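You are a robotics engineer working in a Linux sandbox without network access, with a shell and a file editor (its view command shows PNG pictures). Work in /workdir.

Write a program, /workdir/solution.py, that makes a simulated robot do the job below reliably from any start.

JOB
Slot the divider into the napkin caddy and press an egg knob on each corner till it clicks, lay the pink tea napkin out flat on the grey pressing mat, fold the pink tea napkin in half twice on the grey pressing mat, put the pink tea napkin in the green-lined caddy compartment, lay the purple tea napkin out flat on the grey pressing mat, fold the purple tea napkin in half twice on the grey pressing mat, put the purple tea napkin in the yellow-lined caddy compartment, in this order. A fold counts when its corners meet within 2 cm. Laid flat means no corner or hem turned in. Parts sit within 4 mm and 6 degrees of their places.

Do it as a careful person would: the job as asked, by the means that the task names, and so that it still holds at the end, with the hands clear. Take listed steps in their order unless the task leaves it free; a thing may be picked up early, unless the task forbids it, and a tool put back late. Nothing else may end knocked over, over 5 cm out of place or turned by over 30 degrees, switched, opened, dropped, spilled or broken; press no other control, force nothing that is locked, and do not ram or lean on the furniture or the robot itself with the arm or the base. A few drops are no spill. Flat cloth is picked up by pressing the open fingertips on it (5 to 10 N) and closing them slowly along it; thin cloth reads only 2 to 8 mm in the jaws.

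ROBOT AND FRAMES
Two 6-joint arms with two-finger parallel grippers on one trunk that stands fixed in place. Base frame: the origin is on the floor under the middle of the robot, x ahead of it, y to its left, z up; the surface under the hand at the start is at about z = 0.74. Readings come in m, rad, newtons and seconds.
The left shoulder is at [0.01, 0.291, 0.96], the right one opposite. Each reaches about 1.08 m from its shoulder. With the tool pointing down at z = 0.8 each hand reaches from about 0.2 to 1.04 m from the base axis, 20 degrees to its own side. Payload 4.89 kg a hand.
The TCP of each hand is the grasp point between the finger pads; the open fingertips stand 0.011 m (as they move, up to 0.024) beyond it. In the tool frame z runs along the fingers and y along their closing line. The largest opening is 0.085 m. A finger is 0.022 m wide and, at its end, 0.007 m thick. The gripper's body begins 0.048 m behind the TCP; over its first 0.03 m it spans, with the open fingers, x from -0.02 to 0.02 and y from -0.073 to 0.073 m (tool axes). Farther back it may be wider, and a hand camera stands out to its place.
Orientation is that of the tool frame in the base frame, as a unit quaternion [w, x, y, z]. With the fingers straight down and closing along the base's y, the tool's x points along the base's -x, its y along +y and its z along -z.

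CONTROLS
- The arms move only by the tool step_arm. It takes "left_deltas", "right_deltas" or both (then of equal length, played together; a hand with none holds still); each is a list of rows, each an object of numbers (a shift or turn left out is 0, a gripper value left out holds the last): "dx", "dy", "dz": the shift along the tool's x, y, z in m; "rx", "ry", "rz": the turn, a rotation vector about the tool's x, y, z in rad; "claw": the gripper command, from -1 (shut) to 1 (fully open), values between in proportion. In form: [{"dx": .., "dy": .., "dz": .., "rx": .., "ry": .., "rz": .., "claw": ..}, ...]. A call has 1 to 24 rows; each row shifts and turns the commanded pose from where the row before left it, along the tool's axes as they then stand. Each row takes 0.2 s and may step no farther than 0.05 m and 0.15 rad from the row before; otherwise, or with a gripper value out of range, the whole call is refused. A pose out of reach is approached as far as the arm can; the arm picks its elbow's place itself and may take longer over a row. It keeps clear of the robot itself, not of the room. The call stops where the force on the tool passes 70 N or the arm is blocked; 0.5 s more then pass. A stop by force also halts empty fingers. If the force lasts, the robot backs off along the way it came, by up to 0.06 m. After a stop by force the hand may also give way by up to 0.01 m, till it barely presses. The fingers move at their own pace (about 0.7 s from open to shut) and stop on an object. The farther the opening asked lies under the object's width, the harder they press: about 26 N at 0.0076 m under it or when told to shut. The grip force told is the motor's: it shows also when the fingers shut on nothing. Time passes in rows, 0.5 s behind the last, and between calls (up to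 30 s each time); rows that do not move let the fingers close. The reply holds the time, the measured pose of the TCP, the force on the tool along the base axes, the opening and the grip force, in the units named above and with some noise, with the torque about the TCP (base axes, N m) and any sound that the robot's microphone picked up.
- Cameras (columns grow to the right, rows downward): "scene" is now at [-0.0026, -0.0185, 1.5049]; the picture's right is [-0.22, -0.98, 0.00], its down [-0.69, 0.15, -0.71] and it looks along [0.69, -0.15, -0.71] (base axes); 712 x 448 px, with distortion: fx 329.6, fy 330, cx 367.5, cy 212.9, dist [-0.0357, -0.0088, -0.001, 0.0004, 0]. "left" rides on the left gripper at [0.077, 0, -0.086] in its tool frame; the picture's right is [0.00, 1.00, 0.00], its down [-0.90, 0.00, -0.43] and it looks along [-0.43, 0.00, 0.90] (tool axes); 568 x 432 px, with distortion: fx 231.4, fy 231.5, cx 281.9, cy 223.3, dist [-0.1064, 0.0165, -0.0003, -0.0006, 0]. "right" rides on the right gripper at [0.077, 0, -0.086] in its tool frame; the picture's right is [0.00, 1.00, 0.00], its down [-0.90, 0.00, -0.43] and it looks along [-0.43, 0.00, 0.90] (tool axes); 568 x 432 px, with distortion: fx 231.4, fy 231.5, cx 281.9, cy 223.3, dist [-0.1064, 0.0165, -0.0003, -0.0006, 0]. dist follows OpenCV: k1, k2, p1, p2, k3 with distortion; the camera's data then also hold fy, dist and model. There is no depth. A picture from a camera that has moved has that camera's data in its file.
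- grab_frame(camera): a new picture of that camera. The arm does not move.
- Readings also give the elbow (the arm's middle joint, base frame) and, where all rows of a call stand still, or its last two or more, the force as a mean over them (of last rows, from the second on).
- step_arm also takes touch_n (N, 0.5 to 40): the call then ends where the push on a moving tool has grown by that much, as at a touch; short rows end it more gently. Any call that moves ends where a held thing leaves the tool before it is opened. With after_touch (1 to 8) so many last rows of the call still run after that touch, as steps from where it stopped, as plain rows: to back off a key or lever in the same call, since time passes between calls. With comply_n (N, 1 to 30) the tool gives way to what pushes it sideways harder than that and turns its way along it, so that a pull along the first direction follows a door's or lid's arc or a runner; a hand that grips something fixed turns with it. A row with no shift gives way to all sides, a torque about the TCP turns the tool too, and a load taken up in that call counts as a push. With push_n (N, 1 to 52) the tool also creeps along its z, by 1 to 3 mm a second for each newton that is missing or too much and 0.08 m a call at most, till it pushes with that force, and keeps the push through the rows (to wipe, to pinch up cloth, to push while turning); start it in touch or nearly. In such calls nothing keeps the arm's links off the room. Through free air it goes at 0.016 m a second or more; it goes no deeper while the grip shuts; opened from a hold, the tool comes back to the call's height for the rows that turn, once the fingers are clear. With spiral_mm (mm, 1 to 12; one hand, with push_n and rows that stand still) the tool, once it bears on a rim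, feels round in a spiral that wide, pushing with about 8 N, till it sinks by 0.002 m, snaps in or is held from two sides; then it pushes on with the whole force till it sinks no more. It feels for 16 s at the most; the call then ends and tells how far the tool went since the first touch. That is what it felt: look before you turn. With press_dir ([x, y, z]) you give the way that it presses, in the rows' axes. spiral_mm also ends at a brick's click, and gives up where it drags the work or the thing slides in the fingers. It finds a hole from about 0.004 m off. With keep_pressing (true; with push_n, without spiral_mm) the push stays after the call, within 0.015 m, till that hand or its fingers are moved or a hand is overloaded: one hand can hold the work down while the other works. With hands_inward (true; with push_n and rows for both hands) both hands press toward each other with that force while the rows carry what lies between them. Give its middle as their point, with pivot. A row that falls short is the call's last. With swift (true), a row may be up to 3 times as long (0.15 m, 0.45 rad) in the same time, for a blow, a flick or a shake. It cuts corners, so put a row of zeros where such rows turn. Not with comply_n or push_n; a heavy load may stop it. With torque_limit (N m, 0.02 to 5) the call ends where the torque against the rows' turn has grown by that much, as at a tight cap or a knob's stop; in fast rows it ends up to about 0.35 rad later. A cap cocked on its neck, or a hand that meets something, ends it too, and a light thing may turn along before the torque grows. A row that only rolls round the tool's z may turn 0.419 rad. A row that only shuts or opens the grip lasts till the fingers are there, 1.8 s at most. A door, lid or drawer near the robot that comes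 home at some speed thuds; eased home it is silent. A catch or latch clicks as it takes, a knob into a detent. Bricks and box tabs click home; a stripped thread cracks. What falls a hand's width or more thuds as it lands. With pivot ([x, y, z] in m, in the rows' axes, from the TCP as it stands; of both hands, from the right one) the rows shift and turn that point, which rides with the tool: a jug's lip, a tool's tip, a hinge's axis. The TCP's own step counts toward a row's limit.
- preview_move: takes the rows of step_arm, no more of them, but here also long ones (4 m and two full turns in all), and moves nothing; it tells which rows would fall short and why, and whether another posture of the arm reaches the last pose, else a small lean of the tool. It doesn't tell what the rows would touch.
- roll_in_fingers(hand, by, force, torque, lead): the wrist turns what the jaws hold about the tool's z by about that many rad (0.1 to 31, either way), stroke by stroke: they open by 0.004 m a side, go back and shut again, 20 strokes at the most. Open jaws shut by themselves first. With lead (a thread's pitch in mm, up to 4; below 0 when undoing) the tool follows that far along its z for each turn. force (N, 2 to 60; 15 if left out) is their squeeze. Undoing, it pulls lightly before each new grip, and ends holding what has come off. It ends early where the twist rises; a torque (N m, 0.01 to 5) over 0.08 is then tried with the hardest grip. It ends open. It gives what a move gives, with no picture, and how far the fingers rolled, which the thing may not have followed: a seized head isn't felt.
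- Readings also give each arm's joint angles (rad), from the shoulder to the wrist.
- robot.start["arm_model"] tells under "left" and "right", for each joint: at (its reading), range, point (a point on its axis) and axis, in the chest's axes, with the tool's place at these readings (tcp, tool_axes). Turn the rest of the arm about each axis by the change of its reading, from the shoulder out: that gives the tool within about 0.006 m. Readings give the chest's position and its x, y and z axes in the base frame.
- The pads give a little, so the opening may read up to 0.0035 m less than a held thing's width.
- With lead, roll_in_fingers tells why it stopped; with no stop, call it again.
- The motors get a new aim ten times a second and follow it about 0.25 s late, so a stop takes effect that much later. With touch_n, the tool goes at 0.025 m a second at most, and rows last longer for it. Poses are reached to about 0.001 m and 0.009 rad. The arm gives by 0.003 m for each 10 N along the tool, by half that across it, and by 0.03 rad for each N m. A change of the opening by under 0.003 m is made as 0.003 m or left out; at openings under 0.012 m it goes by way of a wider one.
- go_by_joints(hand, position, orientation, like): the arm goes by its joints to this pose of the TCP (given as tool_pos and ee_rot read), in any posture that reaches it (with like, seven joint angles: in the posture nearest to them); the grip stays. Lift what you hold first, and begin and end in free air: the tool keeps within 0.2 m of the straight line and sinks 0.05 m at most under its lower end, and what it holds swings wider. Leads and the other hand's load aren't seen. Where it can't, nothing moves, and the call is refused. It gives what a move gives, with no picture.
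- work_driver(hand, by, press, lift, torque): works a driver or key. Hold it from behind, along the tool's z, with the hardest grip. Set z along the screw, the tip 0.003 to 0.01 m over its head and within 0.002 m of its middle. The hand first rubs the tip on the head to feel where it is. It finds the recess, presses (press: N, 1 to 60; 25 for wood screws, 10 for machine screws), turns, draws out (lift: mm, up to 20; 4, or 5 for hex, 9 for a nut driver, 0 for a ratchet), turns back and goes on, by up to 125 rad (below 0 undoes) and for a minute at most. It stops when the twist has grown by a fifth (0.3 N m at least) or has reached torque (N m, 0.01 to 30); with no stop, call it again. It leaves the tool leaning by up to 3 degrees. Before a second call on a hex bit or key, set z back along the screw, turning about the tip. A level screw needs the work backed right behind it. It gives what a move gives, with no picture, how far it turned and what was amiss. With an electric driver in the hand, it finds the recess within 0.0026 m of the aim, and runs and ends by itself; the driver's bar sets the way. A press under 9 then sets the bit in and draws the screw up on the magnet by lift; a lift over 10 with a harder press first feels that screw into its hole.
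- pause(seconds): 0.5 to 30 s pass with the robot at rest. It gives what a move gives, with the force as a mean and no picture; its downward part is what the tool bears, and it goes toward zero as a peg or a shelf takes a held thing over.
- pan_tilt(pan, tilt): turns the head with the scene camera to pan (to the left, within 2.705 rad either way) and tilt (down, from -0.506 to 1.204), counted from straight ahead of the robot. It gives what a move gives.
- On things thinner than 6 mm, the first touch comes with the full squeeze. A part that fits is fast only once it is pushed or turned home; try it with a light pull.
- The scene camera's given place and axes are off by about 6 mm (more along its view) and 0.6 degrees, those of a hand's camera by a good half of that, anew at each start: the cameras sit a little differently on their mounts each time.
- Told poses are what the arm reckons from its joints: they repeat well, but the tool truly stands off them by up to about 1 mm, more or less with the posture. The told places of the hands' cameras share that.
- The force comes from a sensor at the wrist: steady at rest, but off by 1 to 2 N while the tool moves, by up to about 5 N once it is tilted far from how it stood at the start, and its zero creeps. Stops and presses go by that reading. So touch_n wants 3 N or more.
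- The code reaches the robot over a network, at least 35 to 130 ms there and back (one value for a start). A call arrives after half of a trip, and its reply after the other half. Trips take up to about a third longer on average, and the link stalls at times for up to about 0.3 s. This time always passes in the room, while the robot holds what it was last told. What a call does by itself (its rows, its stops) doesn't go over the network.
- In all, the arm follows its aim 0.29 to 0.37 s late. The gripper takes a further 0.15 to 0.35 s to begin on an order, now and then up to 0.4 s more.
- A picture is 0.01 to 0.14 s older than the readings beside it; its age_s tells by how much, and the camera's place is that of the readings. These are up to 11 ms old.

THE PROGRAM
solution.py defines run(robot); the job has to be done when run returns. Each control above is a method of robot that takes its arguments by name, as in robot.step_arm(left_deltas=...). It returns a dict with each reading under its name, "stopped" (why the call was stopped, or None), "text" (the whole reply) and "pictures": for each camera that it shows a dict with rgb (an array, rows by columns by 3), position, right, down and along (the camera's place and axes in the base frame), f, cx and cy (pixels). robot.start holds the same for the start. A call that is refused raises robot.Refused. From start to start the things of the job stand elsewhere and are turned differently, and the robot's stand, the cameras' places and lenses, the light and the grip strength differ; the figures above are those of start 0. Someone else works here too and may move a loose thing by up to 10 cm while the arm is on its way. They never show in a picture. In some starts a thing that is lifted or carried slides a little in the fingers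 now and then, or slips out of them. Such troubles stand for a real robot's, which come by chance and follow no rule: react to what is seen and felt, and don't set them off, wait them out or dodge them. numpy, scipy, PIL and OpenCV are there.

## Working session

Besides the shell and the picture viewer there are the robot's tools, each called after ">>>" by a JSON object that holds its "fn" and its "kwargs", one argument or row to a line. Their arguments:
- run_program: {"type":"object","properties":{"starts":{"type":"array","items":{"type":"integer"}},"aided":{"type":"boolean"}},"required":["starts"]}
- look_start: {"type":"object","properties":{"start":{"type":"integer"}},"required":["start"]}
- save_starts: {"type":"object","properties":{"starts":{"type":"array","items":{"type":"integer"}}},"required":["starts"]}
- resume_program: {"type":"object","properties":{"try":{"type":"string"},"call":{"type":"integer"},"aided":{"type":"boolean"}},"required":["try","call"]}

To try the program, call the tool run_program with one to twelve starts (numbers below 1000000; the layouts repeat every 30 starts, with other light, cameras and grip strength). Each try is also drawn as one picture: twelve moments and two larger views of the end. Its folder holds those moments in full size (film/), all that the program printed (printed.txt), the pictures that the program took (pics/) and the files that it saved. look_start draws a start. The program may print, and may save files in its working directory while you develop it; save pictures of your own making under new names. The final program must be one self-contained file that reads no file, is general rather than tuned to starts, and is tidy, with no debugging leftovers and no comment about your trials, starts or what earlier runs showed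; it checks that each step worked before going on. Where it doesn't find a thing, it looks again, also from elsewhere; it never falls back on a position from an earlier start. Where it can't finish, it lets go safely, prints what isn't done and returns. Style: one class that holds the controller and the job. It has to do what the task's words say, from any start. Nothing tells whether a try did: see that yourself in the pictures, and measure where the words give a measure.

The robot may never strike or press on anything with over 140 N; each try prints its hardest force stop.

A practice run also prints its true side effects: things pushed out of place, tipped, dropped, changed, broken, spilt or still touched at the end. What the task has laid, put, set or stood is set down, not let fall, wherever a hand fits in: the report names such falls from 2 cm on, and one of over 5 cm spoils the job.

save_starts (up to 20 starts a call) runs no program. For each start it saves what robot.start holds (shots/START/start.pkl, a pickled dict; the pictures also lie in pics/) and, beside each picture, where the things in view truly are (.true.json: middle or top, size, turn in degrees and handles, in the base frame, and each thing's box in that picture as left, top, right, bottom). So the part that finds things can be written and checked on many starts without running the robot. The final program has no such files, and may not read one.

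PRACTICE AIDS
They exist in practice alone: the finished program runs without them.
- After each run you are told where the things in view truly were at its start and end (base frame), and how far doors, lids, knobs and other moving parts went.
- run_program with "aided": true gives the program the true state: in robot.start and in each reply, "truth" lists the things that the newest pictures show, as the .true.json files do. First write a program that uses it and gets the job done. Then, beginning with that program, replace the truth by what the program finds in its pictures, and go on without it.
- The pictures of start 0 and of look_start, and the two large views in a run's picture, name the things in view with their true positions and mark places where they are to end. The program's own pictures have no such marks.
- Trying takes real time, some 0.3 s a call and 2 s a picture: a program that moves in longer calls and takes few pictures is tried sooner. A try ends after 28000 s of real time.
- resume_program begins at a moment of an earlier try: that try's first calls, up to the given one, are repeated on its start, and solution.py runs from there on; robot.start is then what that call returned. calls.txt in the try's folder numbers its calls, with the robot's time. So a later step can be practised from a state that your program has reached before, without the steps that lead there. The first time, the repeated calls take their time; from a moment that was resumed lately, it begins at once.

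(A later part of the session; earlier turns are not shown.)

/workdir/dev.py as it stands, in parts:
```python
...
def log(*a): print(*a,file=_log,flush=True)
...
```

```bash
cd /workdir && cat src/20_camera.py src/30_survey.py
```

```text
    # ------------------------------------------------------------- cameras

    def shoot(self, camera):
        picture = dict(self.robot.grab_frame(camera=camera)["pictures"][camera], name=camera)
        if camera in HANDS:
            picture.update(jaws=self.opening(camera), tool=self.measured(camera))
        return picture

    def viewpoint(self, hand, target, height, yaw):
        """A pose from which the hand's camera sees a point clear of the fingers."""
        for back in np.arange(0.0, 0.5, 0.01):
            offset = back * self.heading(self.outward(hand, target))
            lean = np.arctan2(offset @ self.heading(yaw), height) - 0.14
            lens = np.append(np.asarray(target[:2]) - offset, MAT_Z + height)
            pose = np.array([*(lens - self.rotation(yaw, lean).apply(HAND_CAMERA)), yaw, lean, 0.0])
            if self.reachable(hand, pose):
                break
        return pose

    def look(self, hand, target, height, yaw):
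        empty = self.reading[hand + "_gripper_force"] < 1.0
        self.travel({hand: self.viewpoint(hand, target, height, yaw)}, JAW if empty else None, 0.86)
        return self.shoot(hand)

    def lens(self, picture):
        """The camera's place and axes (rows: right, down, along), with its mount's error taken out."""
        axes = np.array([picture["right"], picture["down"], picture["along"]])
        error = self.mount[picture["name"]]
        return picture["position"] + error[:3] @ axes, Rotation.from_rotvec(error[3:]).as_matrix() @ axes

    def project(self, picture, points):
        """Pixels of points in the base frame; those outside the lens's field get (-1, -1)."""
        position, axes = self.lens(picture)
        local = (np.asarray(points) - position) @ axes.T
        x, y = (local[..., i] / np.maximum(local[..., 2], 1e-3) for i in (0, 1))
        k1, k2, p1, p2, k3 = picture["dist"]
        r2 = x * x + y * y
        gain = 1 + r2 * (k1 + r2 * (k2 + r2 * k3))
        u = picture["f"] * (x * gain + 2 * p1 * x * y + p2 * (r2 + 2 * x * x)) + picture["cx"]
        v = picture["fy"] * (y * gain + 2 * p2 * x * y + p1 * (r2 + 2 * y * y)) + picture["cy"]
        return np.where((r2 < 3.2)[..., None], np.stack([u, v], axis=-1), -1.0)

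    def rays(self, picture, pixels):
        matrix = np.array([[picture["f"], 0, picture["cx"]], [0, picture["fy"], picture["cy"]], [0, 0, 1.0]])
        flat = cv2.undistortPointsIter(np.reshape(pixels, (-1, 1, 2)).astype(float), matrix,
                                       np.asarray(picture["dist"], float), None, None,
                                       (cv2.TERM_CRITERIA_COUNT, 30, 0))[:, 0]
        return np.column_stack([flat, np.ones(len(flat))]) @ self.lens(picture)[1]

    def on_plane(self, picture, pixels, z):
        """Where the rays of pixels meet the level z."""
        position, rays = self.lens(picture)[0], self.rays(picture, pixels)
        return (position + rays * ((z - position[2]) / rays[:, 2:]))[:, :2].reshape(np.shape(pixels))

    def sample(self, picture, points):
        """The picture's colours at points of the base frame, and which of them are in view."""
        pixels = self.project(picture, points).astype(np.float32)
        u, v = pixels[..., 0], pixels[..., 1]
        rows, columns = picture["rgb"].shape[:2]
        seen = (u > 1) & (u < columns - 2) & (v > 1) & (v < rows - 2)
        if picture["name"] in HANDS:
            aside, below = np.abs(u - picture["cx"]), v - picture["cy"]
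            gap = 1700 * picture["jaws"] / 2 - 8
            seen &= (below < np.maximum(8, 0.75 * (aside - gap - 45))) | ((aside < gap) & (below < 120))
        return cv2.remap(picture["rgb"].astype(np.float32), u, v, cv2.INTER_LINEAR), seen

    def chroma(self, picture, rgb):
        """Tint (green to magenta) and warmth (blue to orange), which shade leaves alone."""
        red, green, blue = np.moveaxis(np.log(rgb + 4.0), -1, 0)
        return np.stack([red + blue - 2 * green, red - blue], axis=-1) - self.grey[picture["name"]]

    def overhead(self, picture, centre, half, z, cell):
        """The picture redrawn as a map of the level z: rows run along y, columns along x."""
        steps = np.arange(-round(half / cell), round(half / cell) + 1) * cell
        x, y = np.meshgrid(centre[0] + steps, centre[1] + steps)
        rgb, seen = self.sample(picture, np.stack([x, y, np.full_like(x, z)], axis=-1))
        rgb = cv2.GaussianBlur(rgb, (0, 0), 0.8)
        return dict(rgb=rgb, chroma=self.chroma(picture, rgb), seen=seen, cell=cell,
                    xy=np.stack([x, y], axis=-1))

    @staticmethod
    def coloured(view, colour):
        low, high = np.array(COLOURS[colour]).T
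        within = np.all((view["chroma"] > low) & (view["chroma"] < high), axis=-1)
        return within & view["seen"] & (view["rgb"].max(axis=-1) > 45)

    @staticmethod
    def inside(view, polygon, margin=0.0):
        """The part of a map that lies in a polygon, grown or shrunk by a margin."""
        mask = np.zeros(view["seen"].shape, np.uint8)
        corners = [np.round((polygon - view["xy"][0, 0]) / view["cell"]).astype(np.int32)]
        cv2.fillPoly(mask, corners, 1)
        if margin:
            cv2.polylines(mask, corners, True, int(margin > 0), max(round(2 * abs(margin) / view["cell"]), 1))
        return mask > 0

    @staticmethod
    def blobs(view, mask, least, smooth=0.0):
        """Connected patches of at least that area and thicker than smooth, largest first."""
        size = 2 * int(smooth / view["cell"] / 2) + 1
        kernel = cv2.getStructuringElement(cv2.MORPH_ELLIPSE, (size, size))
        mask = cv2.morphologyEx(mask.astype(np.uint8), cv2.MORPH_OPEN, kernel)
        count, labels, stats, _ = cv2.connectedComponentsWithStats(mask)
        areas = stats[:, cv2.CC_STAT_AREA] * view["cell"] ** 2
        return [labels == i for i in sorted(range(1, count), key=lambda i: -areas[i]) if areas[i] >= least]

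    @staticmethod
    def hull(points):
        return cv2.convexHull(np.asarray(points, np.float32))[:, 0].astype(float)

    @staticmethod
    def box(points):
        """Middle, half sides (the longer first) and bearing of the smallest box round points."""
        centre, size, angle = cv2.minAreaRect(np.asarray(points, np.float32))
        return np.array(centre), np.sort(size)[::-1] / 2, np.radians(angle + 90 * (size[0] < size[1]))

    # ------------------------------------------------- fitting to outlines

    @staticmethod
    def rectangle(centre, half, low, high, weights):
        """Edges of a rectangle: ends, outward normal, the level that shows from outside and from
        inside, and the mix of red, green and blue that rises outward across them."""
        edges = []
        for normal in np.array([[1.0, 0], [0, 1], [-1, 0], [0, -1]]):
            middle, run = centre + normal * half, normal[::-1] * np.maximum(np.array(half) - 0.015, 0.003)
            edges.append((middle - run, middle + run, normal, low, high, np.array(weights, float)))
        return edges

    def edge_marks(self, picture, frame, edges, reach):
        """Pixels at which the picture shows the edges of a thing that stands near frame."""
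        steps = np.linspace(-reach, reach, 41)
        eye = self.lens(picture)[0][:2] - frame[:2]
        eye = np.array([eye @ self.heading(frame[2]), eye @ self.across(self.heading(frame[2]))])
        marks = []
        for start, end, normal, outer, inner, weights in edges:
            z = outer if (eye - start) @ normal > 0 else inner
            local = np.linspace(start, end, 30)[:, None] + steps[:, None] * normal
            points = self.placed(frame, np.concatenate([local, np.full(local.shape[:2] + (1,), z)], axis=-1))
            rgb, seen = self.sample(picture, points)
            profile = cv2.GaussianBlur((rgb @ weights).astype(np.float32), (0, 0), 1.5, sigmaY=0.01)
            slope = np.gradient(profile, axis=1)
            rows, peak = np.arange(len(slope)), slope[:, 3:-3].argmax(axis=1) + 3
            left, top, right = (slope[rows, peak + i] for i in (-1, 0, 1))
            rise = profile[rows, np.minimum(peak + 6, 40)] - profile[rows, np.maximum(peak - 6, 0)]
            good = seen.all(axis=1) & (rise > 12) & (top > left) & (top > right)
            part = 0.5 * (left - right) / np.minimum(left - 2 * top + right, -1e-6)
            found = points[rows, peak] + part[:, None] * (points[rows, peak + 1] - points[rows, peak])
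            if good.sum() >= 4:
                marks.append((picture, self.project(picture, found[good]), z, normal, start @ normal))
        return marks

    def finger_marks(self, picture):
        """Pixels at which a hand's picture shows the inner edges of its two open fingertips."""
        position, rotation = picture["tool"]
        ys = np.outer([1, -1], picture["jaws"] / 2 + np.linspace(-0.012, 0.012, 81))
        points = position + rotation.apply(np.column_stack([0 * ys.ravel(), ys.ravel(), 0 * ys.ravel() + OPEN_TIP]))
        light = np.log(self.sample(picture, points.reshape(2, 81, 3))[0].sum(axis=-1) + 12)
        edge = np.gradient(cv2.GaussianBlur(light, (0, 0), 2.0, sigmaY=0.01), axis=1).argmin(axis=1)
        return self.project(picture, points.reshape(2, 81, 3)[[0, 1], edge])

    def off_middle(self, picture, pixels):
        """How far the middle between two pixels, at the fingertips, seems to lie aside of the tool's axis."""
        position, rotation = picture["tool"]
        origin, rays = (rotation.inv().apply(part) for part in (self.lens(picture)[0] - position,
                                                                 self.rays(picture, pixels)))
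        return np.mean(origin[1] + rays[:, 1] * (OPEN_TIP - origin[2]) / rays[:, 2])

    def fit(self, pictures, frame, edges, reaches, calibrate=()):
        """Refine a thing's frame, and the mounts of the cameras named, on its edges in pictures.
        Returns the frame and how many marks lie on the edges."""
        def gaps(values):
            for index, camera in enumerate(calibrate):
                self.mount[camera] = values[3 + 6 * index:9 + 6 * index]
            return 1000 * np.concatenate([(self.on_plane(picture, pixels, z) - values[:2])
                                          @ self.placed(np.array([0, 0, values[2]]), normal) - offset
                                          for picture, pixels, z, normal, offset in marks])

        def misses(values):
            off = gaps(values)
            aside = [4000 * self.off_middle(*pair) for pair in fingers]
            return np.concatenate([off / (1 + (off / (50 * reach)) ** 2) ** 0.25, aside,
                                   values[3:] * np.tile(MOUNT_WEIGHTS, len(calibrate)), 10 * (values[:3] - frame)])

        fingers = [(picture, self.finger_marks(picture)) for picture in pictures if calibrate and "tool" in picture]
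        values = np.concatenate([frame] + [self.mount[camera] for camera in calibrate])
        for reach in reaches:
            marks = [mark for picture in pictures for mark in self.edge_marks(picture, values[:3], edges, reach)]
            if not marks:
                return frame, 0
            values = least_squares(misses, values, x_scale=0.01).x
        return values[:3], int(np.sum(np.abs(gaps(values)) < 2.0))

    def round_outline(self, picture, centre, z, radii, weights):
        """Fit an ellipse to the rim of a round thing at the level z, across which a mix of red, green
        and blue falls. Returns its middle, half axes (the longer first) and bearing, or None."""
        steps = np.linspace(*radii, 40)
        rays = self.heading(np.linspace(0, 2 * np.pi, 48, endpoint=False)).T
        for _ in range(3):
            points = centre + rays[:, None] * steps[:, None]
            rgb, _ = self.sample(picture, np.concatenate([points, np.full((48, 40, 1), z)], axis=-1))
            profile = cv2.GaussianBlur((rgb @ weights).astype(np.float32), (0, 0), 1.5, sigmaY=0.7)
            if np.median(profile[:, 0] - profile[:, -1]) < 8:
                return None
            rim = points[np.arange(48), np.gradient(profile, axis=1).argmin(axis=1)]
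            for keep in (42, 36, 36):
                middle, size, angle = cv2.fitEllipse((1000 * rim).astype(np.float32))
                local = self.placed(np.array([0, 0, -np.radians(angle)]), 1000 * rim - middle)
                rim = rim[np.argsort(np.abs(np.linalg.norm(2 * local / size, axis=1) - 1))[:keep]]
            if not np.linalg.norm(np.array(middle) / 1000 - centre) < radii[1]:
                return None
            centre = np.array(middle) / 1000
        return centre, np.sort(size)[::-1] / 2000, np.radians(angle + 90 * (size[0] < size[1]))

    # -------------------------------------------------------------- survey

    def mat_edges(self):
        return self.rectangle(np.zeros(2), (MAT_HALF, MAT_HALF), TABLE_Z, MAT_Z, (1, 0, -1))

    def caddy_edges(self):
        edges = self.rectangle(np.zeros(2), CADDY_HALF, TABLE_Z, RIM_Z, (1, 0, -1))
        for sign in (1, -1):
            lining = self.rectangle(np.array([sign * COMPARTMENT, 0]), (0.09, 0.09), RIM_Z, LINING_Z, (0, -1, 1))
            for start, end, normal, outer, inner, weights in lining:
                on_floor = normal[0] == -sign
                edges.append((start, end, normal, inner if on_floor else outer, inner, weights))
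        return edges

    def table_view(self, picture, z=MAT_Z, cell=0.003):
        return self.overhead(picture, (0.75, -0.1), 0.95, z, cell)

    def spot_mat(self, picture):
        """The mat's rough frame: a grey square with wood around it."""
        view = self.table_view(picture, cell=0.004)
        grey, wood = (self.coloured(view, colour).astype(np.float32) for colour in ("grey", "wood"))
        inner, outer = (round(2 * half / view["cell"]) | 1 for half in (MAT_HALF, MAT_HALF + 0.03))
        ring = cv2.blur(wood, (outer, outer)) * outer ** 2 - cv2.blur(wood, (inner, inner)) * inner ** 2
        likeness = cv2.blur(grey, (inner, inner)) ** 2 * ring / (outer ** 2 - inner ** 2)
        best = np.unravel_index(likeness.argmax(), likeness.shape)
        return np.append(view["xy"][best], 0.0) if likeness[best] > 0.25 else None

    def spot_table(self, picture):
        """The corners of the wooden top on which the mat lies."""
        view = self.overhead(picture, self.mat, 0.7, TABLE_Z, 0.002)
        mat = self.inside(view, self.placed(self.mat, MAT_HALF * SQUARE), 0.01)
        top = max(self.blobs(view, self.coloured(view, "wood") | mat, 0.1, 0.02), key=lambda patch: patch[mat].sum())
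        xs, ys = (np.ma.masked_where(~top, view["xy"][..., axis]) for axis in (0, 1))
        xs = xs[mat.any(axis=1)]
        near, far, right, left = (np.percentile(ends.compressed(), share) for ends, share in (
            (xs.min(axis=1), 40), (xs.max(axis=1), 30), (ys.min(axis=0), 20), (ys.max(axis=0), 80)))
        return np.array([[far, left], [far, right], [near, right], [near, left]])

    def on_mat(self, places):
        return self.offsets_in(self.mat, places).max() < MAT_HALF

    def balance(self, picture):
        """Take the camera's colour cast from the mat."""
        view = self.overhead(picture, self.mat, MAT_HALF - 0.02, MAT_Z, 0.005)
        if view["seen"].mean() > 0.3:
            self.grey[picture["name"]] += np.median(view["chroma"][view["seen"]], axis=0)

    def calibrate(self, pictures):
        """Place the mat and correct the cameras' mounts by its edges."""
        self.mat, _ = self.fit(pictures, self.mat, self.mat_edges(), (0.04, 0.025))
        self.mat, marks = self.fit(pictures, self.mat, self.mat_edges(), (0.018, 0.008), tuple(self.mount))
        for picture in {picture["name"]: picture for picture in pictures}.values():
            self.balance(picture)
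        return marks > 40 * len(pictures)

    def survey(self):
        self.park()
        pan, tilt = self.reading["head pan, tilt"]
        for turn in (0.0, 0.3, -0.3):
            if turn:
                self.reading = self.robot.pan_tilt(pan=pan + turn, tilt=tilt)
            pictures = [self.shoot("scene")]
            self.mat = self.spot_mat(pictures[0])
            if self.mat is None:
                continue
            self.table = self.spot_table(pictures[0])
            for hand in HANDS:
                for swing, height in ((1.5, 0.38), (0.0, 0.30), (-1.5, 0.38)):
                    yaw = self.outward(hand, self.mat) - SIDE[hand] * swing
                    pictures.append(self.look(hand, self.mat, height, yaw))
                self.park([hand])
            if self.calibrate(pictures):
                self.table = self.spot_table(pictures[0])
                return
        raise self.Stuck("the pressing mat was not found")

    def spot_caddy(self, picture):
        """The caddy's rough frame, with x toward the green lining, which a napkin may cover."""
        view = self.table_view(picture, LINING_Z + 0.01, 0.004)
        on_table = self.inside(view, self.table)
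        green, yellow = (view["xy"][max(self.blobs(view, self.coloured(view, colour) & on_table, 0.006, 0.015),
                                        key=np.sum, default=np.zeros_like(on_table))] for colour in ("green", "yellow"))
        if len(yellow) and self.caddy is not None and len(green) < 0.7 * len(yellow):
            centre, _, bearing = self.box(yellow)
            yaw = self.caddy[2] + self.wrap(bearing - self.caddy[2], np.pi / 2)
            return np.append(centre + COMPARTMENT * self.heading(yaw), yaw)
        if not (len(green) and len(yellow)):
            return None
        green, yellow = green.mean(axis=0), yellow.mean(axis=0)
        return np.append((green + yellow) / 2, self.bearing(green - yellow))

    def views_of_table(self):
        """Pictures that cover the table between them, taken one by one as they are asked for."""
        self.park()
        yield self.shoot("scene")
        for hand, aside in (("right", 0.0), ("right", -0.36), ("left", 0.34)):
            self.park([other for other in HANDS if other != hand])
            for ahead in (0.0, 0.22):
                target = self.mat[:2] + [ahead, aside]
                yield self.look(hand, target, 0.38, self.outward(hand, target))

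    def locate_caddy(self):
        """Measure the caddy's frame from above, wherever it is now; returns the picture."""
        def guesses():
            if self.caddy is not None:
                yield self.caddy
            yield from map(self.spot_caddy, self.views_of_table())

        for guess in guesses():
            for _ in range(0 if guess is None else 2):
                self.park(["left"])
                picture = self.look("right", guess, 0.30, self.wrap(guess[2], np.pi) + np.pi / 2)
                rough = self.spot_caddy(picture)
                if rough is None:
                    break
                frame, marks = self.fit([picture], rough, self.caddy_edges(), (0.025, 0.01, 0.005))
                if marks > 130 and np.linalg.norm(frame[:2] - guess[:2]) < 0.04:
                    self.caddy = frame
                    return picture
                guess = rough
        raise self.Stuck("the caddy was not found")
```

```bash
cd /workdir && sed -n 1,36p src/40_assembly.py | tail -28; ls runs/058_start97/pics | head -30; grep -n "" runs/058_start94/log.txt | sed -n '95,135p' | cut -c1-200
```

```text
                  if 0.6 < half[0] / DIVIDER_HALF < 1.3 and half[1] < 0.04]
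        return min(boards, key=lambda board: np.linalg.norm(board[0][:2] - near[:2]), default=None)

    def centred(self, picture, frame, z):
        """The divider's frame, slid along its length to where a picture shows both its ends."""
        along, aside = np.meshgrid(np.arange(-280, 281) * 0.0005, (-0.002, 0.0, 0.002))
        rgb, _ = self.sample(picture, self.placed(frame, np.stack([along, aside, np.full_like(along, z)], axis=-1)))
        tone = cv2.GaussianBlur(np.log(rgb.mean(axis=0) + 4), (1, 0), 0, sigmaY=2.0)
        jumps = np.linalg.norm(np.gradient(tone, axis=0), axis=1)
        likely = 1 / (1 + (along[0] / 0.008) ** 2)
        ends = [(jumps[first] * jumps[first + span] * likely[first + span // 2], first + span // 2)
                for span in range(378, 396, 2) for first in range(len(jumps) - span)]
        return np.append(self.placed(frame, [along[0, max(ends)[1]], 0.0]), frame[2])

    def locate_divider(self):
        """The standing divider's frame, from above."""
        edges = self.rectangle(np.zeros(2), (DIVIDER_HALF, DIVIDER_THICK / 2), DIVIDER_Z, DIVIDER_Z, (-1, 1, 0))[1::2]
        for picture in self.views_of_table():
            found = self.spot_divider(picture, self.mat)
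            for _ in range(0 if found is None else 3):
                guess = found[0]
                self.park(["left"])
                picture = self.look("right", guess, 0.24, self.wrap(guess[2] + np.pi / 2, np.pi))
                found = self.spot_divider(picture, guess)
                if found is None:
                    break
                if np.linalg.norm(found[0][:2] - guess[:2]) < 0.015:
                    if found[1] > 0.018:
000_left.json
000_left.png
000_right.json
000_right.png
000_scene.json
000_scene.png
002_scene.json
002_scene.png
004_left.json
004_left.png
007_left.json
007_left.png
009_left.json
009_left.png
013_right.json
013_right.png
016_right.json
016_right.png
018_right.json
018_right.png
021_scene.json
021_scene.png
023_right.json
023_right.png
026_scene.json
026_scene.png
028_right.json
028_right.png
031_right.json
031_right.png
95:  . t=209.7/259 n3 r 0.8679 -0.5131 0.8595 f-0.2+0.2-0.3 o0.0 g32  
96:  . t=211.3/261 n1 r 0.8679 -0.5131 0.8593 f-0.3+0.2-0.5 o46.0 g0  
97:  . t=215.6/265 n14 r 0.6109 -0.0876 0.9698 f+0.0+0.1-0.1 o84.8 g0  
98:  . t=218.4/268 n8 r 0.7102 -0.2281 0.8195 f+0.1-0.4+0.3 o84.8 g0  
99:  . t=220.5/271 n5 r 0.6463 -0.2311 0.8150 f-0.5-0.1+0.3 o46.0 g0  
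100:  . t=221.6/273 n2 r 0.6454 -0.2309 0.7755 f-0.4+0.1+0.4 o46.0 g0  
101:  . t=222.7/274 n2 r 0.6466 -0.2312 0.7749 f-0.4+0.2+0.4 o46.0 g0  
102:  . t=223.7/275 n2 r 0.6471 -0.2310 0.7751 f+0.0+0.2-0.1 o46.0 g0  
103:  . t=225.2/277 n1 r 0.6471 -0.2311 0.7752 f-0.2+0.2+0.0 o23.6 g39  
104:  . t=228.0/281 n11 r 0.9192 -0.3493 0.8401 f-0.1+0.0+0.0 o23.6 g39  
105:egg [ 0.6471 -0.2307] [0.0125 0.0125] grip [-0.0001  0.      0.0151] carried 2.5 peg [ 0.8708 -0.3454] [0.0012 0.0005] 0.0 0.0
106:  . t=229.8/285 n5 r 0.8708 -0.3459 0.8145 f-0.1-0.1+0.3 o23.6 g38  
107:  . t=230.8/286 n2 r 0.8709 -0.3459 0.8147 f+0.2-0.2+0.6 o23.6 g38  
108:  . t=231.9/287 n2 r 0.8709 -0.3459 0.8147 f-0.1-0.2+0.4 o23.6 g38  
109:  . t=233.0/289 n2 r 0.8708 -0.3448 0.8146 f+0.1-0.1+0.3 o23.6 g39  
110:  . t=234.1/290 n2 r 0.8710 -0.3449 0.8158 f-0.3+0.2-0.3 o23.6 g39  
111:  . t=235.4/293 n1 r 0.8711 -0.3448 0.8071 f-0.5+0.1+1.0 o23.6 g39 {'touch_n': 4.0} ['stopped in row 1 (right hand): TOUCH']
112:  . t=236.7/295 n3 r 0.8711 -0.3448 0.8070 f-2.2+0.3+8.0 o23.6 g39 {'push_n': 7.0, 'press_dir': [-0.0022388709207881866, -0.005916301441260651, 0.9999799922169723]} 
113:  . t=238.0/297 n3 r 0.8728 -0.3444 0.8036 f-1.4+0.7+19.7 o23.6 g38 {'push_n': 28.0, 'press_dir': [-0.0022388709207879624, -0.005916301441260651, 0.9999799922169723]} 
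114:  . t=240.5/300 n1 r 0.8728 -0.3444 0.8036 f+0.0+0.5+0.7 o46.4 g0  
115:  . t=241.6/301 n2 r 0.8711 -0.3453 0.8320 f-0.1+0.5-0.1 o46.4 g0  
116:  . t=245.5/305 n16 r 0.6736 -0.3654 0.9488 f-0.1+0.1-0.6 o85.3 g0  
117:  . t=249.2/310 n13 r 0.6113 -0.0870 0.9691 f+0.2-0.7-0.3 o85.3 g0  
118:  . t=253.0/314 n14 r 0.4603 -0.5614 1.0794 f+0.0+0.3+0.0 o85.3 g0  
119:  . t=257.4/319 n16 r 0.9784 -0.4020 0.8602 f-6.5-1.8+0.0 o85.3 g0  
120:lying (array([ 0.9608, -0.4009]), array([0.019, 0.012]), np.float64(2.85067759138308))
121:  . t=260.3/324 n6 r 0.9223 -0.3948 0.8213 f-0.4+0.3+0.6 o42.0 g0  
122:  . t=261.6/325 n3 r 0.9219 -0.3949 0.7708 f+0.0-0.2+0.4 o42.0 g0  
123:  . t=262.6/326 n2 r 0.9217 -0.3958 0.7713 f-0.4+0.3+0.3 o42.0 g0  
124:  . t=263.7/327 n2 r 0.9217 -0.3957 0.7712 f+0.1+0.4+0.2 o42.0 g0  
125:  . t=264.8/328 n2 r 0.9210 -0.3956 0.7710 f-0.1+0.5+0.3 o42.0 g0  
126:  . t=266.2/329 n1 r 0.9210 -0.3956 0.7710 f+0.1+0.1+0.2 o0.0 g28  
127:  . t=267.7/331 n1 r 0.9210 -0.3956 0.7710 f+0.0+0.3+0.2 o46.0 g0  
128:  . t=268.9/332 n3 r 0.9213 -0.3956 0.8216 f+0.1+0.5-0.3 o46.0 g0  
129:  . t=273.0/336 n17 r 0.6736 -0.3641 0.9501 f+0.3+0.3-0.2 o85.3 g0  
130:  . t=276.6/340 n13 r 0.6141 -0.0855 0.9707 f+0.3-0.5+0.2 o85.3 g0  
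131:  . t=280.5/344 n14 r 0.4601 -0.5599 1.0801 f-0.1+0.4-0.5 o85.3 g0  
132:  . t=284.8/350 n16 r 0.9779 -0.4021 0.8608 f-4.3-1.1+1.1 o85.3 g0  
133:lying (array([ 0.9612, -0.4008]), array([0.019 , 0.0121]), np.float64(2.8569027304311403))
134:  . t=287.7/353 n6 r 0.9219 -0.3951 0.8207 f-0.5+0.5+0.2 o42.3 g0  
135:  . t=289.0/355 n3 r 0.9220 -0.3951 0.7712 f+0.2-0.1+0.4 o42.3 g0  
```

```bash
cd /workdir && cat > t47.py <<'E'
import sys,re,glob,numpy as np
for d in sorted(glob.glob('runs/05[3478]_start*')):
    L=open(d+'/log.txt').read().split('\n')
    for i,l in enumerate(L):
        if l.startswith('egg '):
            s=''; 
            car=re.search(r'carried (\S+)',l).group(1); pe=re.findall(r'\[([^\]]*)\]',l); off=np.array(pe[-1].split(),float)*1000; peg=np.array(pe[-2].split(),float); sw,le=l.split()[-2:]
            prev=None; ev=[]
            for m in L[i+1:i+22]:
                if not m.startswith('  .'): break
                w=m.split(); p=np.array(w[4:7],float)
                if 'touch_n' in m or 'push_n' in m:
                    if not ev: z0=prev
                    ev.append('%s%s(%+.1f,%+.1f,%.1f)%s'%('T' if 'touch_n' in m else 'S' if 'spiral' in m else 'P',re.search(r"(touch_n|push_n)': (\d+)",m).group(2),*(1000*(p-z0)),'*' if 'snap' in m else ''))
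                prev=p
            ok=len(ev)==3 and ev[-1].endswith('*')
            if not ok or len(sys.argv)>1 and d[5:8]=='058': print(d[5:8],d[14:],car,off.round(1),sw[:4],le[:5],*ev)
E
python3 t47.py 1 | cut -c1-200; grep -n "stopped" runs/058_start94/log.txt | grep -v TOUCH | cut -c1-250
```

```text
053 61 -0.5 [0.8 0.5] 0.0 0.0 T4(+0.4,-0.1,-7.3) P7(+0.4,-0.6,-12.6) P28(+0.8,-0.2,-17.7) T4(+0.4,-0.4,14.4) P32(+1.0,+0.2,12.7)*
053 61 1.0 [ 0.9 -1. ] 0.0 0.0 T4(+0.6,-0.3,-8.1) P7(+0.9,-0.3,-13.5) P28(+1.4,-0.6,-19.2) T4(+0.9,-0.2,13.3) P32(+1.6,-0.5,11.7)*
053 62 0.0 [0.2 1.6] 0.0 0.0 T4(+0.2,+0.1,-12.0) P7(+0.6,+0.1,-13.4) P28(+0.6,+0.0,-18.9) T4(+1.1,-0.1,13.8) P32(+1.6,-0.2,12.0)*
053 62 -0.5 [ 0.2 -0.2] 0.0 0.0 T4(-0.4,+0.7,-12.0) P7(-0.4,+0.7,-12.2) P28(+0.3,+0.9,-19.3) T4(-0.4,+0.0,13.2) P32(+0.5,+0.1,11.7)*
053 62 0.0 [-0.   0.2] 0.0 0.0 T4(+0.2,-0.2,-6.3) P7(-0.1,+0.0,-11.3) P28(+0.3,+0.0,-18.6) T4(+0.1,-0.3,13.6) P32(+0.8,-0.2,12.0)*
053 62 -0.5 [ 0.7 -1.7] 0.0 0.0 T4(+0.6,+0.0,-13.8) P7(+0.7,+0.1,-14.3) P28(+1.2,+0.2,-20.5) T4(-0.8,+0.0,11.4) P32(+0.2,+0.5,9.9)*
053 64 -0.5 [-1.5 -1.3] 0.0 0.0 T4(+0.5,+0.1,-8.1) P7(+0.2,+0.3,-13.4) P28(+0.9,+0.0,-18.4) T4(+0.2,+0.1,13.9) P32(+0.7,-0.4,12.4)*
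053 64 -2.5 [-1.  -3.5] 0.0 0.0 T4(-0.1,+0.1,-11.9) P7(+0.1,+0.1,-12.2) P28(+1.1,+0.2,-19.2) T4(+0.9,-1.0,13.2) P32(+0.8,-0.7,11.8)*
053 64 -0.5 [-0.8 -0.2] 0.0 0.0 T4(+0.2,+0.1,-8.1) P7(+0.7,+0.2,-13.1) P28(+1.2,+0.1,-18.7) T4(+0.6,-0.2,13.8) P32(+1.4,-0.1,12.0)*
053 64 1.0 [-0.7 -2.5] 0.0 0.0 T4(-0.3,+0.0,-7.2) P7(-0.8,+0.0,-11.3) P28(+0.2,+0.0,-17.5) T4(-1.1,-0.6,14.9) P32(+0.0,-0.2,13.1)*
053 65 -2.5 [-0.7  1.1] 0.0 0.0 T4(-0.2,+0.2,-11.5) P7(+0.3,+0.0,-11.9) P28(+0.6,-0.4,-18.7) T4(-0.1,-0.1,13.7) P32(+0.4,-0.5,12.0)*
053 65 0.0 [-1.  -1.3] 0.0 0.0 T4(+0.0,-0.2,-13.0) P7(+0.1,-0.1,-13.4) P28(-0.5,+0.1,-19.6) T4(+0.2,-0.3,12.5) P32(+1.0,-0.4,11.1)*
053 65 -1.5 [-0.7  1.8] 0.0 0.0 T4(+0.0,-0.4,-12.5) P7(+0.7,-0.3,-13.0) P28(+0.5,-0.7,-19.2) T4(+0.4,-0.3,13.2) P32(+1.8,-0.6,11.6)*
053 65 -1.0 [-1.1 -0.5] 0.0 0.0 T4(+0.0,+0.0,-11.7) P7(+0.4,-0.1,-12.2) P28(+1.1,-0.2,-18.0) T4(-0.4,+0.0,14.4) P32(-0.2,-0.1,12.6)*
053 68 -0.5 [ 3.  -1.6] 0.0 0.0 T4(+0.3,-0.1,-7.5) P7(+0.3,+0.0,-12.6) P28(+0.7,-0.2,-17.9) T4(-0.1,+0.0,13.0) P32(+0.7,+0.2,11.3)*
053 73 -0.5 [-1.2  0.3] 2.88 -0.7 T4(+0.1,-0.3,-7.0) P7(+0.6,-0.1,-7.5) S28(+0.4,-0.7,-12.4) T4(-8.8,+4.8,4.1) P32(-9.5,+5.2,1.7)*
053 80 -0.5 [-0.5 -1.1] 0.0 0.0 T4(+0.5,+0.0,-12.3) P7(+0.6,+0.0,-12.5) P28(+1.3,-0.2,-19.2) T4(+0.7,-0.3,13.0) P32(+1.5,-0.3,11.5)*
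053 84 -1.0 [1.9 1.3] 0.0 0.0 T4(-0.1,-0.8,-7.0) P7(+0.0,-1.0,-7.4) S28(-0.1,-2.3,-17.8) T4(+0.9,-1.4,13.4) P32(+0.5,-1.2,11.9)*
053 84 7.0 [0. 0.] 0.0 0.1
053 84 3.0 [0. 0.] 0.0 0.1
053 84 13.5 [0. 0.] 0.0 0.1 T3(-0.1,-0.4,-22.4)
053 88 -2.0 [-0.1  0.4] 0.0 0.0 T4(+0.1,+0.2,-7.6) P7(+0.0,-0.2,-8.6) S28(-1.2,+0.8,-13.5) T4(-0.3,-0.4,12.0) P32(+0.7,+0.3,10.3)*
053 88 -0.5 [ 0.9 -0.5] 0.0 0.0 T4(+0.3,-0.4,-8.5) P7(+0.0,-0.6,-12.7) P28(+0.5,-0.6,-14.1) T4(-0.2,-0.5,12.0) P32(+0.5,-0.4,10.4)*
053 88 0.5 [ 1.5 -1. ] 0.0 0.2 T4(+0.3,+0.1,-11.9) P7(+1.0,+0.0,-12.4) P28(+0.9,+0.1,-17.1) T4(-10.2,+0.3,12.1) P32(-9.7,+0.4,10.2)*
053 90 -1.5 [2.3 1.8] 0.0 0.4 T4(-0.5,-0.9,-5.8) P7(-0.4,-1.0,-6.0) S28(+0.9,-1.4,-14.5) T4(-10.9,+4.4,9.6) P32(-10.6,+4.3,7.7)*
053 90 -2.5 [ 2.9 -0.7] 0.0 0.0 T4(+0.1,+0.4,-6.2) P7(+0.5,-0.9,-9.2) P28(+0.0,-0.9,-16.4) T4(+0.3,+0.1,13.5) P32(+0.8,-0.2,11.7)*
053 90 -1.5 [1.8 1.6] 0.0 0.0 T4(+0.1,-0.5,-6.5) P7(-0.3,-0.5,-10.7) P28(+0.2,-1.2,-16.7) T4(-0.1,+0.7,15.3) P32(+0.1,-0.4,13.7)*
054 66 -1.5 [ 0.2 -1.7] 0.0 0.0 T4(+0.5,+0.0,-7.0)* P7(+0.2,+0.1,-11.5) P28(+0.3,+0.2,-11.6)
054 66 0.0 [0.6 0.7] 0.0 0.0 T4(+0.3,+0.1,-11.8) P7(+0.5,+0.1,-11.9) P28(+0.5,-0.2,-18.4) T4(+0.2,+0.1,13.7) P32(+1.3,-0.2,12.1)*
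054 66 -0.5 [-0.  -1.2] 0.0 0.0 T4(+0.1,-0.3,-6.4) P7(-0.1,-1.1,-7.5) S28(-0.8,-0.5,-13.7) T4(-0.2,-0.1,12.0) P32(+0.6,-0.3,10.3)*
054 67 2.0 [ 1.3 -2.5] 0.0 0.0 T4(+0.1,+0.0,-6.3) P7(+0.5,+0.7,-8.2) P28(+0.9,+0.3,-17.1) T4(+0.1,-0.1,15.1) P32(+1.1,-0.3,13.4)*
054 67 -3.0 [ 0.7 -0.7] 0.0 0.0 T4(-0.2,-0.1,-7.4) P7(+0.6,-0.5,-12.3) P28(+0.7,-0.4,-18.6) T4(+0.0,-0.8,13.6) P32(+0.5,-0.4,12.0)*
054 67 -3.0 [-0.1  1.5] 0.0 0.0 T4(+0.0,+0.1,-7.5) P7(-0.1,-0.2,-12.0) P28(+0.1,-0.1,-13.3) T4(+0.0,+0.0,12.8) P32(+0.5,-0.5,11.4)*
054 69 -1.5 [-0.1  1.7] 0.0 0.0 T4(+0.4,-0.2,-14.7) P7(+0.6,-0.3,-15.0) P28(+1.2,-0.3,-21.1) T4(-0.3,-0.3,10.9) P32(+0.5,-0.5,9.2)*
054 69 -0.5 [ 0.7 -0.1] 0.0 0.0 T4(+0.4,+0.0,-12.4) P7(+0.4,+0.1,-12.7) P28(+0.9,+0.3,-19.2) T4(+0.7,+0.1,12.9) P32(+1.2,+0.2,11.5)*
054 69 0.0 [-0.1  0.1] 0.0 0.1 T4(-0.1,-0.3,-11.8) P7(+0.0,-0.3,-12.0) P28(+0.7,-0.1,-17.8) T4(-9.1,+2.4,12.5) P32(-8.7,+2.5,10.6)*
054 70 -2.5 [0.5 0.4] 0.0 0.0 T4(-0.6,-0.2,-7.3) P7(+0.0,-0.4,-11.9) P28(+0.6,-0.4,-19.3) T4(-0.5,-0.1,13.1) P32(+0.0,-0.5,11.6)*
054 70 0.0 [ 0.4 -1.3] 0.0 0.0 T4(+0.9,-0.4,-13.0) P7(+0.9,-0.4,-13.4) P28(+0.9,-0.7,-19.1) T4(+1.0,+0.3,13.1) P32(+1.4,+0.2,11.3)*
054 70 -1.5 [0.3 0.3] 0.0 0.0 T4(-0.2,+0.1,-7.5) P7(+0.0,+0.0,-12.4) P28(+0.4,+0.0,-19.5) T4(+0.3,-0.3,12.9) P32(+1.1,-0.4,11.2)*
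054 70 -1.0 [ 0.  -1.2] 0.0 0.1 T4(-0.1,-0.1,-12.2) P7(+0.1,-0.2,-12.7) P28(+0.3,-0.2,-18.4) T4(-9.7,+0.8,12.3) P32(-9.5,+0.7,10.2)*
054 71 -1.5 [-0.5  1.9] 0.0 0.0 T4(-0.1,+0.0,-7.3) P7(+0.2,-0.1,-11.5) P28(+0.9,-0.4,-18.1) T4(+0.2,-0.1,14.2) P32(+0.9,-0.3,12.8)*
054 71 2.0 [0.4 0.3] 0.0 0.0 T4(+0.2,-0.1,-12.4) P7(+0.2,-0.1,-12.6) P28(+1.3,-0.6,-18.4) T4(+1.7,-0.2,14.1) P32(+1.5,+0.0,12.4)*
054 71 -1.0 [-0.3  1.2] 0.0 0.0 T4(+0.4,+0.0,-7.0) P7(+0.4,-0.1,-7.1) S28(+1.4,-1.9,-19.0) T4(+0.6,-0.7,13.2) P32(+1.3,-1.3,11.7)*
054 71 -2.0 [-0.5 -1.1] 0.0 0.0 T4(-0.2,+0.0,-12.5) P7(+0.0,-0.1,-12.9) P28(+0.6,-0.2,-19.9) T4(-0.4,-0.4,12.5) P32(+0.5,-0.1,11.0)*
054 74 1.0 [ 1.1 -0.8] 0.0 0.0 T4(+0.2,-0.4,-11.9) P7(+0.5,-0.3,-12.2) P28(+0.9,-0.2,-18.7) T4(+0.6,-0.3,13.5) P32(+1.9,+0.0,12.0)*
054 74 1.5 [ 0.8 -1.5] 0.0 0.2 T4(-0.2,+0.2,-12.8) P7(-0.2,+0.4,-13.1) P28(+0.4,+0.7,-17.4) T4(-10.9,+0.8,11.1) P32(-10.1,+1.2,8.7)*
054 75 -5.5 [ 0.3 -0.8] 0.0 0.0 T3(+0.1,-0.8,-16.7)
054 75 0.0 [-0.3 -1. ] 0.0 0.0 T4(+0.0,-0.1,-12.9) P7(+0.2,-0.1,-13.1) P28(+1.1,-0.1,-19.1) T4(-0.1,+0.1,13.1) P32(+0.7,+0.1,11.3)*
054 75 0.5 [-0.5  1.6] 0.0 0.0 T4(+0.4,+0.2,-12.5) P7(+0.4,+0.2,-12.7) P28(+0.8,+0.2,-18.9) T4(+0.1,+0.2,13.4) P32(+0.6,+0.7,11.6)*
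054 76 -1.5 [ 0.5 -1.8] 0.0 0.0 T4(+0.1,+0.0,-7.2) P7(+0.6,+0.0,-12.1) P28(+0.3,+0.5,-19.0) T4(+0.4,+0.3,13.5) P32(+1.8,+0.1,12.0)*
054 76 -0.5 [ 0.9 -0.4] 0.0 0.0 T4(+0.3,+0.1,-7.8) P7(+0.9,+0.2,-12.1) P28(+1.1,-0.6,-18.5) T4(+0.2,+0.1,13.9) P32(+0.8,-0.2,12.1)*
054 76 -3.0 [ 1.6 -1.5] 0.0 0.0 T4(-0.1,+0.1,-13.3)* P7(+0.1,+0.0,-13.3) P28(+0.2,-0.1,-13.6)
054 76 -0.5 [1.  0.4] 0.0 0.0 T4(-0.5,-0.2,-8.0) P7(-0.2,-0.1,-12.1) P28(+0.1,-1.0,-18.1) T4(+0.4,-1.8,14.0) P32(+0.3,-1.7,12.6)*
054 77 -1.0 [0.7 2. ] 0.0 0.0 T4(-0.1,+0.0,-12.0)* P7(+0.7,+0.1,-12.1) P28(+0.8,+0.1,-12.2)
054 79 0.0 [ 0.1 -1.2] 0.0 0.0 T4(+0.1,+0.3,-7.4) P7(+0.2,+0.4,-12.6) P28(+0.7,+0.2,-19.3) T4(+0.3,-0.4,13.1) P32(+0.8,+0.0,11.4)*
054 79 0.0 [-0.6  0.6] 0.0 0.0 T4(+0.0,-0.1,-12.4) P7(+0.2,-0.1,-12.9) P28(+1.1,-0.5,-19.5) T4(-0.3,-0.1,12.6) P32(+0.4,+0.2,11.0)*
054 79 -1.5 [0.2 0. ] 0.0 0.0 T4(+0.4,-0.1,-7.6) P7(+0.3,+0.3,-11.9) P28(+1.0,+0.1,-18.4) T4(-0.1,-0.2,14.0) P32(+0.8,-0.1,12.5)*
054 79 1.5 [-0.2  1.7] 0.0 0.0 T4(+0.7,+0.1,-5.8) P7(+0.3,+0.3,-10.6) P28(+1.3,+0.4,-15.9) T4(+0.7,-0.5,16.5) P32(+0.9,-1.1,14.7)*
054 81 -1.5 [ 1.  -0.7] 0.0 0.0 T4(+0.1,+0.3,-7.7)* P7(+0.6,-0.1,-11.7) P28(+0.7,-0.1,-11.7)
057 114 0.5 [ 0.7 -1.8] 0.0 0.0 T4(+0.1,-0.3,-11.9) P7(+0.4,-0.2,-12.4) P28(+0.2,-0.4,-18.6) T4(-0.8,+0.3,13.7) P32(+0.1,-0.1,12.3)*
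057 114 -1.5 [ 1.  -0.2] 0.0 0.1 T4(+0.2,-0.5,-8.8) P7(-0.1,-0.3,-13.4) P28(+0.4,-0.6,-18.9) T4(-8.6,+3.6,11.9) P32(-8.5,+3.4,9.9)*
057 114 -1.5 [ 0.7 -0.6] 0.0 0.0 T4(+0.2,+0.0,-12.7) P7(+0.4,-0.2,-13.1) P28(+0.6,-0.7,-19.6) T4(+1.3,-0.6,13.0) P32(+1.4,-0.8,11.2)*
057 144 0.5 [ 1.1 -1.8] 0.0 0.0 T4(+0.0,+0.0,-12.7) P7(+0.2,+0.0,-13.0) P28(+0.2,-0.4,-19.3) T4(+0.3,-0.2,12.9) P32(+1.0,+0.0,11.2)*
057 144 -6.0 [ 1.  -0.9] 0.0 0.0 T3(-0.1,+0.0,-19.3)
057 144 -1.0 [ 1.5 -0.6] 0.0 0.0 T4(+0.2,-0.1,-12.3) P7(+0.3,-0.2,-12.6) P28(+0.8,-0.6,-18.2) T4(+0.3,-0.3,14.2) P32(+1.2,-0.8,12.4)*
057 144 0.0 [0.9 1.5] 0.0 0.0 T4(+0.7,-0.2,-12.2) P7(+0.5,-0.2,-12.5) P28(+0.6,-0.5,-18.2) T4(+0.4,+0.0,14.1) P32(+0.8,-0.8,12.4)*
058 100 -1.0 [-0.2  0.1] 0.0 0.0 T4(+0.5,+0.2,-8.4) P7(+0.4,+0.2,-12.9) P28(+0.9,+0.0,-19.4) T4(-0.1,+0.5,12.9) P32(+0.3,+0.2,11.2)*
058 100 -1.0 [-1.1 -2.2] 0.0 0.0 T4(+0.5,+0.1,-12.6) P7(+0.7,+0.1,-12.8) P28(+1.2,-0.2,-18.7) T4(-0.7,+0.1,13.7) P32(+0.6,+0.1,11.9)*
058 100 1.0 [0.3 1. ] 0.0 0.0 T4(-0.4,+0.2,-12.5) P7(-0.2,+0.1,-12.8) P28(+0.0,-0.1,-18.9)*
058 100 0.5 [-0.9 -0.9] 0.0 0.1 T4(+0.5,-0.1,-7.3) P7(+0.5,+0.1,-11.7) P28(+1.0,+0.3,-16.1) T4(-9.8,+0.7,14.4) P32(-9.3,+0.5,12.4)*
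058 101 1.5 [1.4 0.7] 0.0 0.0 T4(+0.1,+0.5,-8.0) P7(+0.4,+0.3,-12.4) P28(+0.4,+0.1,-18.4)*
058 101 0.0 [ 1.4 -1.5] 0.0 0.0 T4(+0.0,+0.3,-11.8) P7(+0.0,+0.3,-12.2) P28(+0.6,+0.5,-18.5)*
058 101 0.0 [1.5 0.1] 0.0 0.0 T4(+0.1,+0.3,-3.8) P7(+0.2,+0.4,-4.1) S28(-1.5,+0.8,-9.7)*
058 101 1.0 [ 0.6 -1.9] 0.0 0.0 T4(-0.1,-0.1,-6.9) P7(+0.1,+0.1,-12.0) P28(+1.0,-0.2,-18.7)*
058 102 -1.0 [-1.2  0.7] 0.0 0.0 T4(+0.4,+0.8,-8.7) P7(+0.6,+0.3,-13.0) P28(+0.5,+0.1,-16.4)*
058 102 -2.0 [ 0.2 -2.1] 0.0 0.0 T4(+0.3,+0.4,-9.0)* P7(-0.3,+0.0,-14.3) P28(+0.3,-0.1,-16.9)
058 102 -1.0 [-0.8 -2. ] 0.0 0.0 T4(-0.2,+0.5,-8.3)* P7(+0.4,+0.2,-13.0) P28(+1.3,-0.2,-16.5)
058 102 -1.5 [ 1.9 -2.8] 0.0 0.0 T4(+0.3,-0.3,-6.4) P7(-0.3,-0.2,-11.1) P28(-0.5,-0.1,-12.4)*
058 91 -2.0 [ 1.7 -1. ] 0.0 0.0 T4(+0.1,+0.0,-7.3) P7(-0.1,+0.5,-11.6) P28(-0.1,+0.4,-13.8)*
058 91 -0.5 [ 1.9 -0. ] 0.0 0.1 T4(-0.3,+0.3,-7.5) P7(-0.1,+0.3,-7.6) P28(+0.0,+0.2,-14.8) T4(-9.9,+1.5,13.0) P32(-9.2,+0.9,11.1)*
058 91 1.5 [ 3.  -1.2] 0.0 0.0 T4(+0.1,+0.2,-12.7) P7(+0.1,+0.2,-13.1) P28(+0.1,+0.5,-18.5)*
058 91 1.5 [2.6 0.3] 0.0 0.0 T4(+0.2,-0.4,-8.1) P7(+0.0,+0.0,-12.7) P28(+0.0,-0.3,-17.3)*
058 92 -1.5 [1.  0.8] 0.0 0.0 T4(-0.5,+0.4,-7.5) P7(-0.4,+0.4,-13.6) P28(+0.5,+0.2,-19.6) T4(+0.5,+0.5,12.6) P32(+0.9,+0.2,11.1)*
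058 92 -3.5 [ 1.2 -0.8] 0.0 0.0 T4(-0.2,-0.9,-11.5)* P7(-0.1,-0.9,-11.5) P28(+0.0,-0.9,-11.6)
058 92 -2.0 [ 0.7 -0.1] 0.0 0.0 T4(+0.3,-0.2,-8.3)* P7(+0.8,-0.6,-12.2) P28(+0.8,-0.6,-12.3)
058 92 -2.5 [ 1.7 -1.5] 0.0 0.0 T4(-0.5,+0.3,-11.0) P7(-0.3,+0.3,-11.2) P28(-0.2,+0.3,-12.5)*
058 93 -3.5 [0.3 1.6] 0.0 0.0 T4(-0.2,+0.1,-13.4)* P7(-0.1,+0.0,-13.4) P28(-0.1,-0.1,-13.5)
058 93 -1.0 [0.9 0.2] 0.0 0.0 T4(+0.0,-0.2,-12.2) P7(+0.1,-0.2,-12.5) P28(+0.9,-0.1,-16.7)*
058 93 -2.0 [-0.6 -0.2] 0.0 0.0 T4(+0.5,+0.8,-11.5) P7(+0.6,+0.7,-11.6) P28(+0.9,+0.7,-12.7)*
058 93 0.0 [ 0.5 -2.3] 0.0 0.0 T4(-0.1,+0.3,-11.0) P7(+0.1,+0.3,-11.1) P28(-0.2,+0.3,-12.4)*
058 94 -2.5 [0. 0.] 0.0 0.0 T4(+0.2,-0.2,-7.8) P7(+0.3,-0.2,-8.0) S28(-0.6,+2.3,-19.9)*
058 94 -1.0 [0.7 3.5] 0.0 0.0 T4(+0.1,-0.7,-7.9) P7(+0.1,-0.9,-8.1) S28(+0.5,-2.1,-18.9)*
058 94 -0.5 [-0.3  2.5] 0.0 0.0 T4(+0.1,+0.1,-4.1) P7(+0.3,-0.2,-4.1) S28(-1.9,-2.0,-17.2) T4(+1.6,-0.5,14.8) P32(+1.9,-0.2,13.2)*
058 94 2.5 [1.2 0.5] 0.0 0.0 T4(+0.1,+0.1,-8.7) P7(+0.1,+0.1,-8.8) P28(+1.8,+0.5,-12.2)
058 95 -0.5 [1.5 0.3] 0.0 0.0 T4(+0.3,-0.4,-8.6) P7(-0.1,+0.1,-13.2) P28(+0.3,+0.4,-18.7)*
058 95 -1.5 [ 1.5 -1.6] 0.0 0.0 T4(+0.1,+0.4,-8.5) P7(+0.0,+0.1,-12.9) P28(+0.7,-0.1,-18.3)*
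058 95 1.0 [ 1.4 -0.6] 0.0 0.0 T4(+0.1,-0.1,-8.8) P7(+0.1,+0.2,-12.9) P28(+0.6,+0.1,-17.9) T4(-0.3,+0.3,14.4) P32(+0.4,+0.2,12.8)*
058 95 -0.5 [ 1.5 -2.7] 0.0 0.0 T4(-0.1,+0.3,-8.2) P7(+0.4,+0.2,-12.8) P28(+1.1,+0.1,-18.6)*
058 96 -1.5 [-0.1  1.2] 0.0 0.0 T4(+0.5,-0.1,-12.2) P7(+0.5,-0.2,-12.8) P28(+0.5,-0.2,-14.2)*
058 96 -1.0 [-0.2 -1.2] 0.0 0.0 T4(-0.2,+0.0,-12.7) P7(-0.2,+0.1,-13.0) P28(+0.0,+0.2,-18.5)*
058 96 -0.5 [0.3 0.7] 0.0 0.0 T4(+0.0,+0.1,-12.3) P7(+0.2,+0.2,-12.7) P28(+0.4,+0.1,-18.8)*
058 96 -1.0 [-0.2 -1.6] 0.0 0.0 T4(+0.3,+0.0,-6.7) P7(+0.2,+0.0,-11.4) P28(+0.4,+0.3,-12.5)*
058 98 -3.0 [ 1.5 -2.2] 0.0 0.3 T4(+0.3,+0.0,-7.4) P7(+0.0,+0.1,-11.9) P28(+0.4,+0.4,-17.8)*
058 98 -3.0 [ 0.5 -0.2] 0.0 0.3 T4(+0.4,+0.2,-11.2) P7(+0.6,+0.2,-11.4) P28(+0.8,+0.1,-17.5)*
058 98 -2.5 [ 1.9 -2.5] 0.0 0.0 T4(+0.2,-0.2,-11.7) P7(+0.5,-0.2,-11.9) P28(+0.4,+0.3,-12.9)*
058 98 -4.0 [ 2.  -1.2] 0.0 0.0 T4(+0.5,+0.0,-11.0) P7(+0.5,-0.1,-11.2) P28(+0.2,-0.2,-12.4)*
058 99 -1.0 [0.5 0.8] 0.0 0.0 T4(+0.1,+0.0,-12.6) P7(+0.3,+0.0,-12.9) P28(+0.3,-0.5,-16.5)*
058 99 -1.0 [ 0.5 -0.7] 0.0 0.0 T4(+0.4,+0.1,-12.4) P7(+0.5,+0.1,-12.7) P28(+1.2,-0.3,-17.3)*
058 99 -1.0 [0.2 0.6] 0.0 0.1 T4(+0.2,-0.2,-12.6) P7(+0.3,-0.2,-12.9) P28(+0.3,-0.7,-16.9)*
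058 99 0.5 [ 0.1 -0.7] 0.0 0.2 T4(+0.1,-0.3,-9.0) P7(+0.2,-0.2,-13.0) P28(+1.1,-0.1,-17.4)*
27:  . t=74.5/67 n3 r 0.6738 -0.4283 0.8034 f+0.0+0.4+0.7 o10.0 g39 {'push_n': 12.0, 'press_dir': [0.005609200368879259, -0.005705220917276296, 0.9999679931505343], 'spiral_mm': 4} ['the right tool went since the first touch: [0.0013, 0.0013, -0.0202
51:  . t=135.6/159 n3 r 0.4753 -0.5096 0.7959 f-0.4-0.1+3.2 o23.6 g39 {'push_n': 28.0, 'press_dir': [0.001395924620070572, -0.0024598671671729726, 0.9999960002159884], 'spiral_mm': 4} ['the right tool went since the first touch: [-0.001, 0.0024, -0.0
67:  . t=163.3/196 n3 r 0.4783 -0.3406 0.7962 f-0.3+0.9+1.4 o23.6 g39 {'push_n': 28.0, 'press_dir': [0.00037205320360806266, 0.005988856406466125, 0.9999819974256315], 'spiral_mm': 4} ['the right tool went since the first touch: [0.0003, -0.0015, -0.
85:  . t=196.1/241 n3 r 0.8649 -0.5152 0.7963 f-1.0+0.7+3.6 o23.6 g38 {'push_n': 28.0, 'press_dir': [0.0016980288664908637, -0.0022620384546537284, 0.9999959999319987], 'spiral_mm': 4} ['the right tool went since the first touch: [-0.0021, -0.002, -0
195:  . t=421.7/495 n16 r 0.9757 -0.4022 0.8598 f-0.9-0.4-0.2 o85.3 g0  ['stops so far: 1, the hardest at 70 N', 'stopped in row 16 (right hand): the force on the tool passed its limit at 70 N (the readings are from after the stop)']
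```

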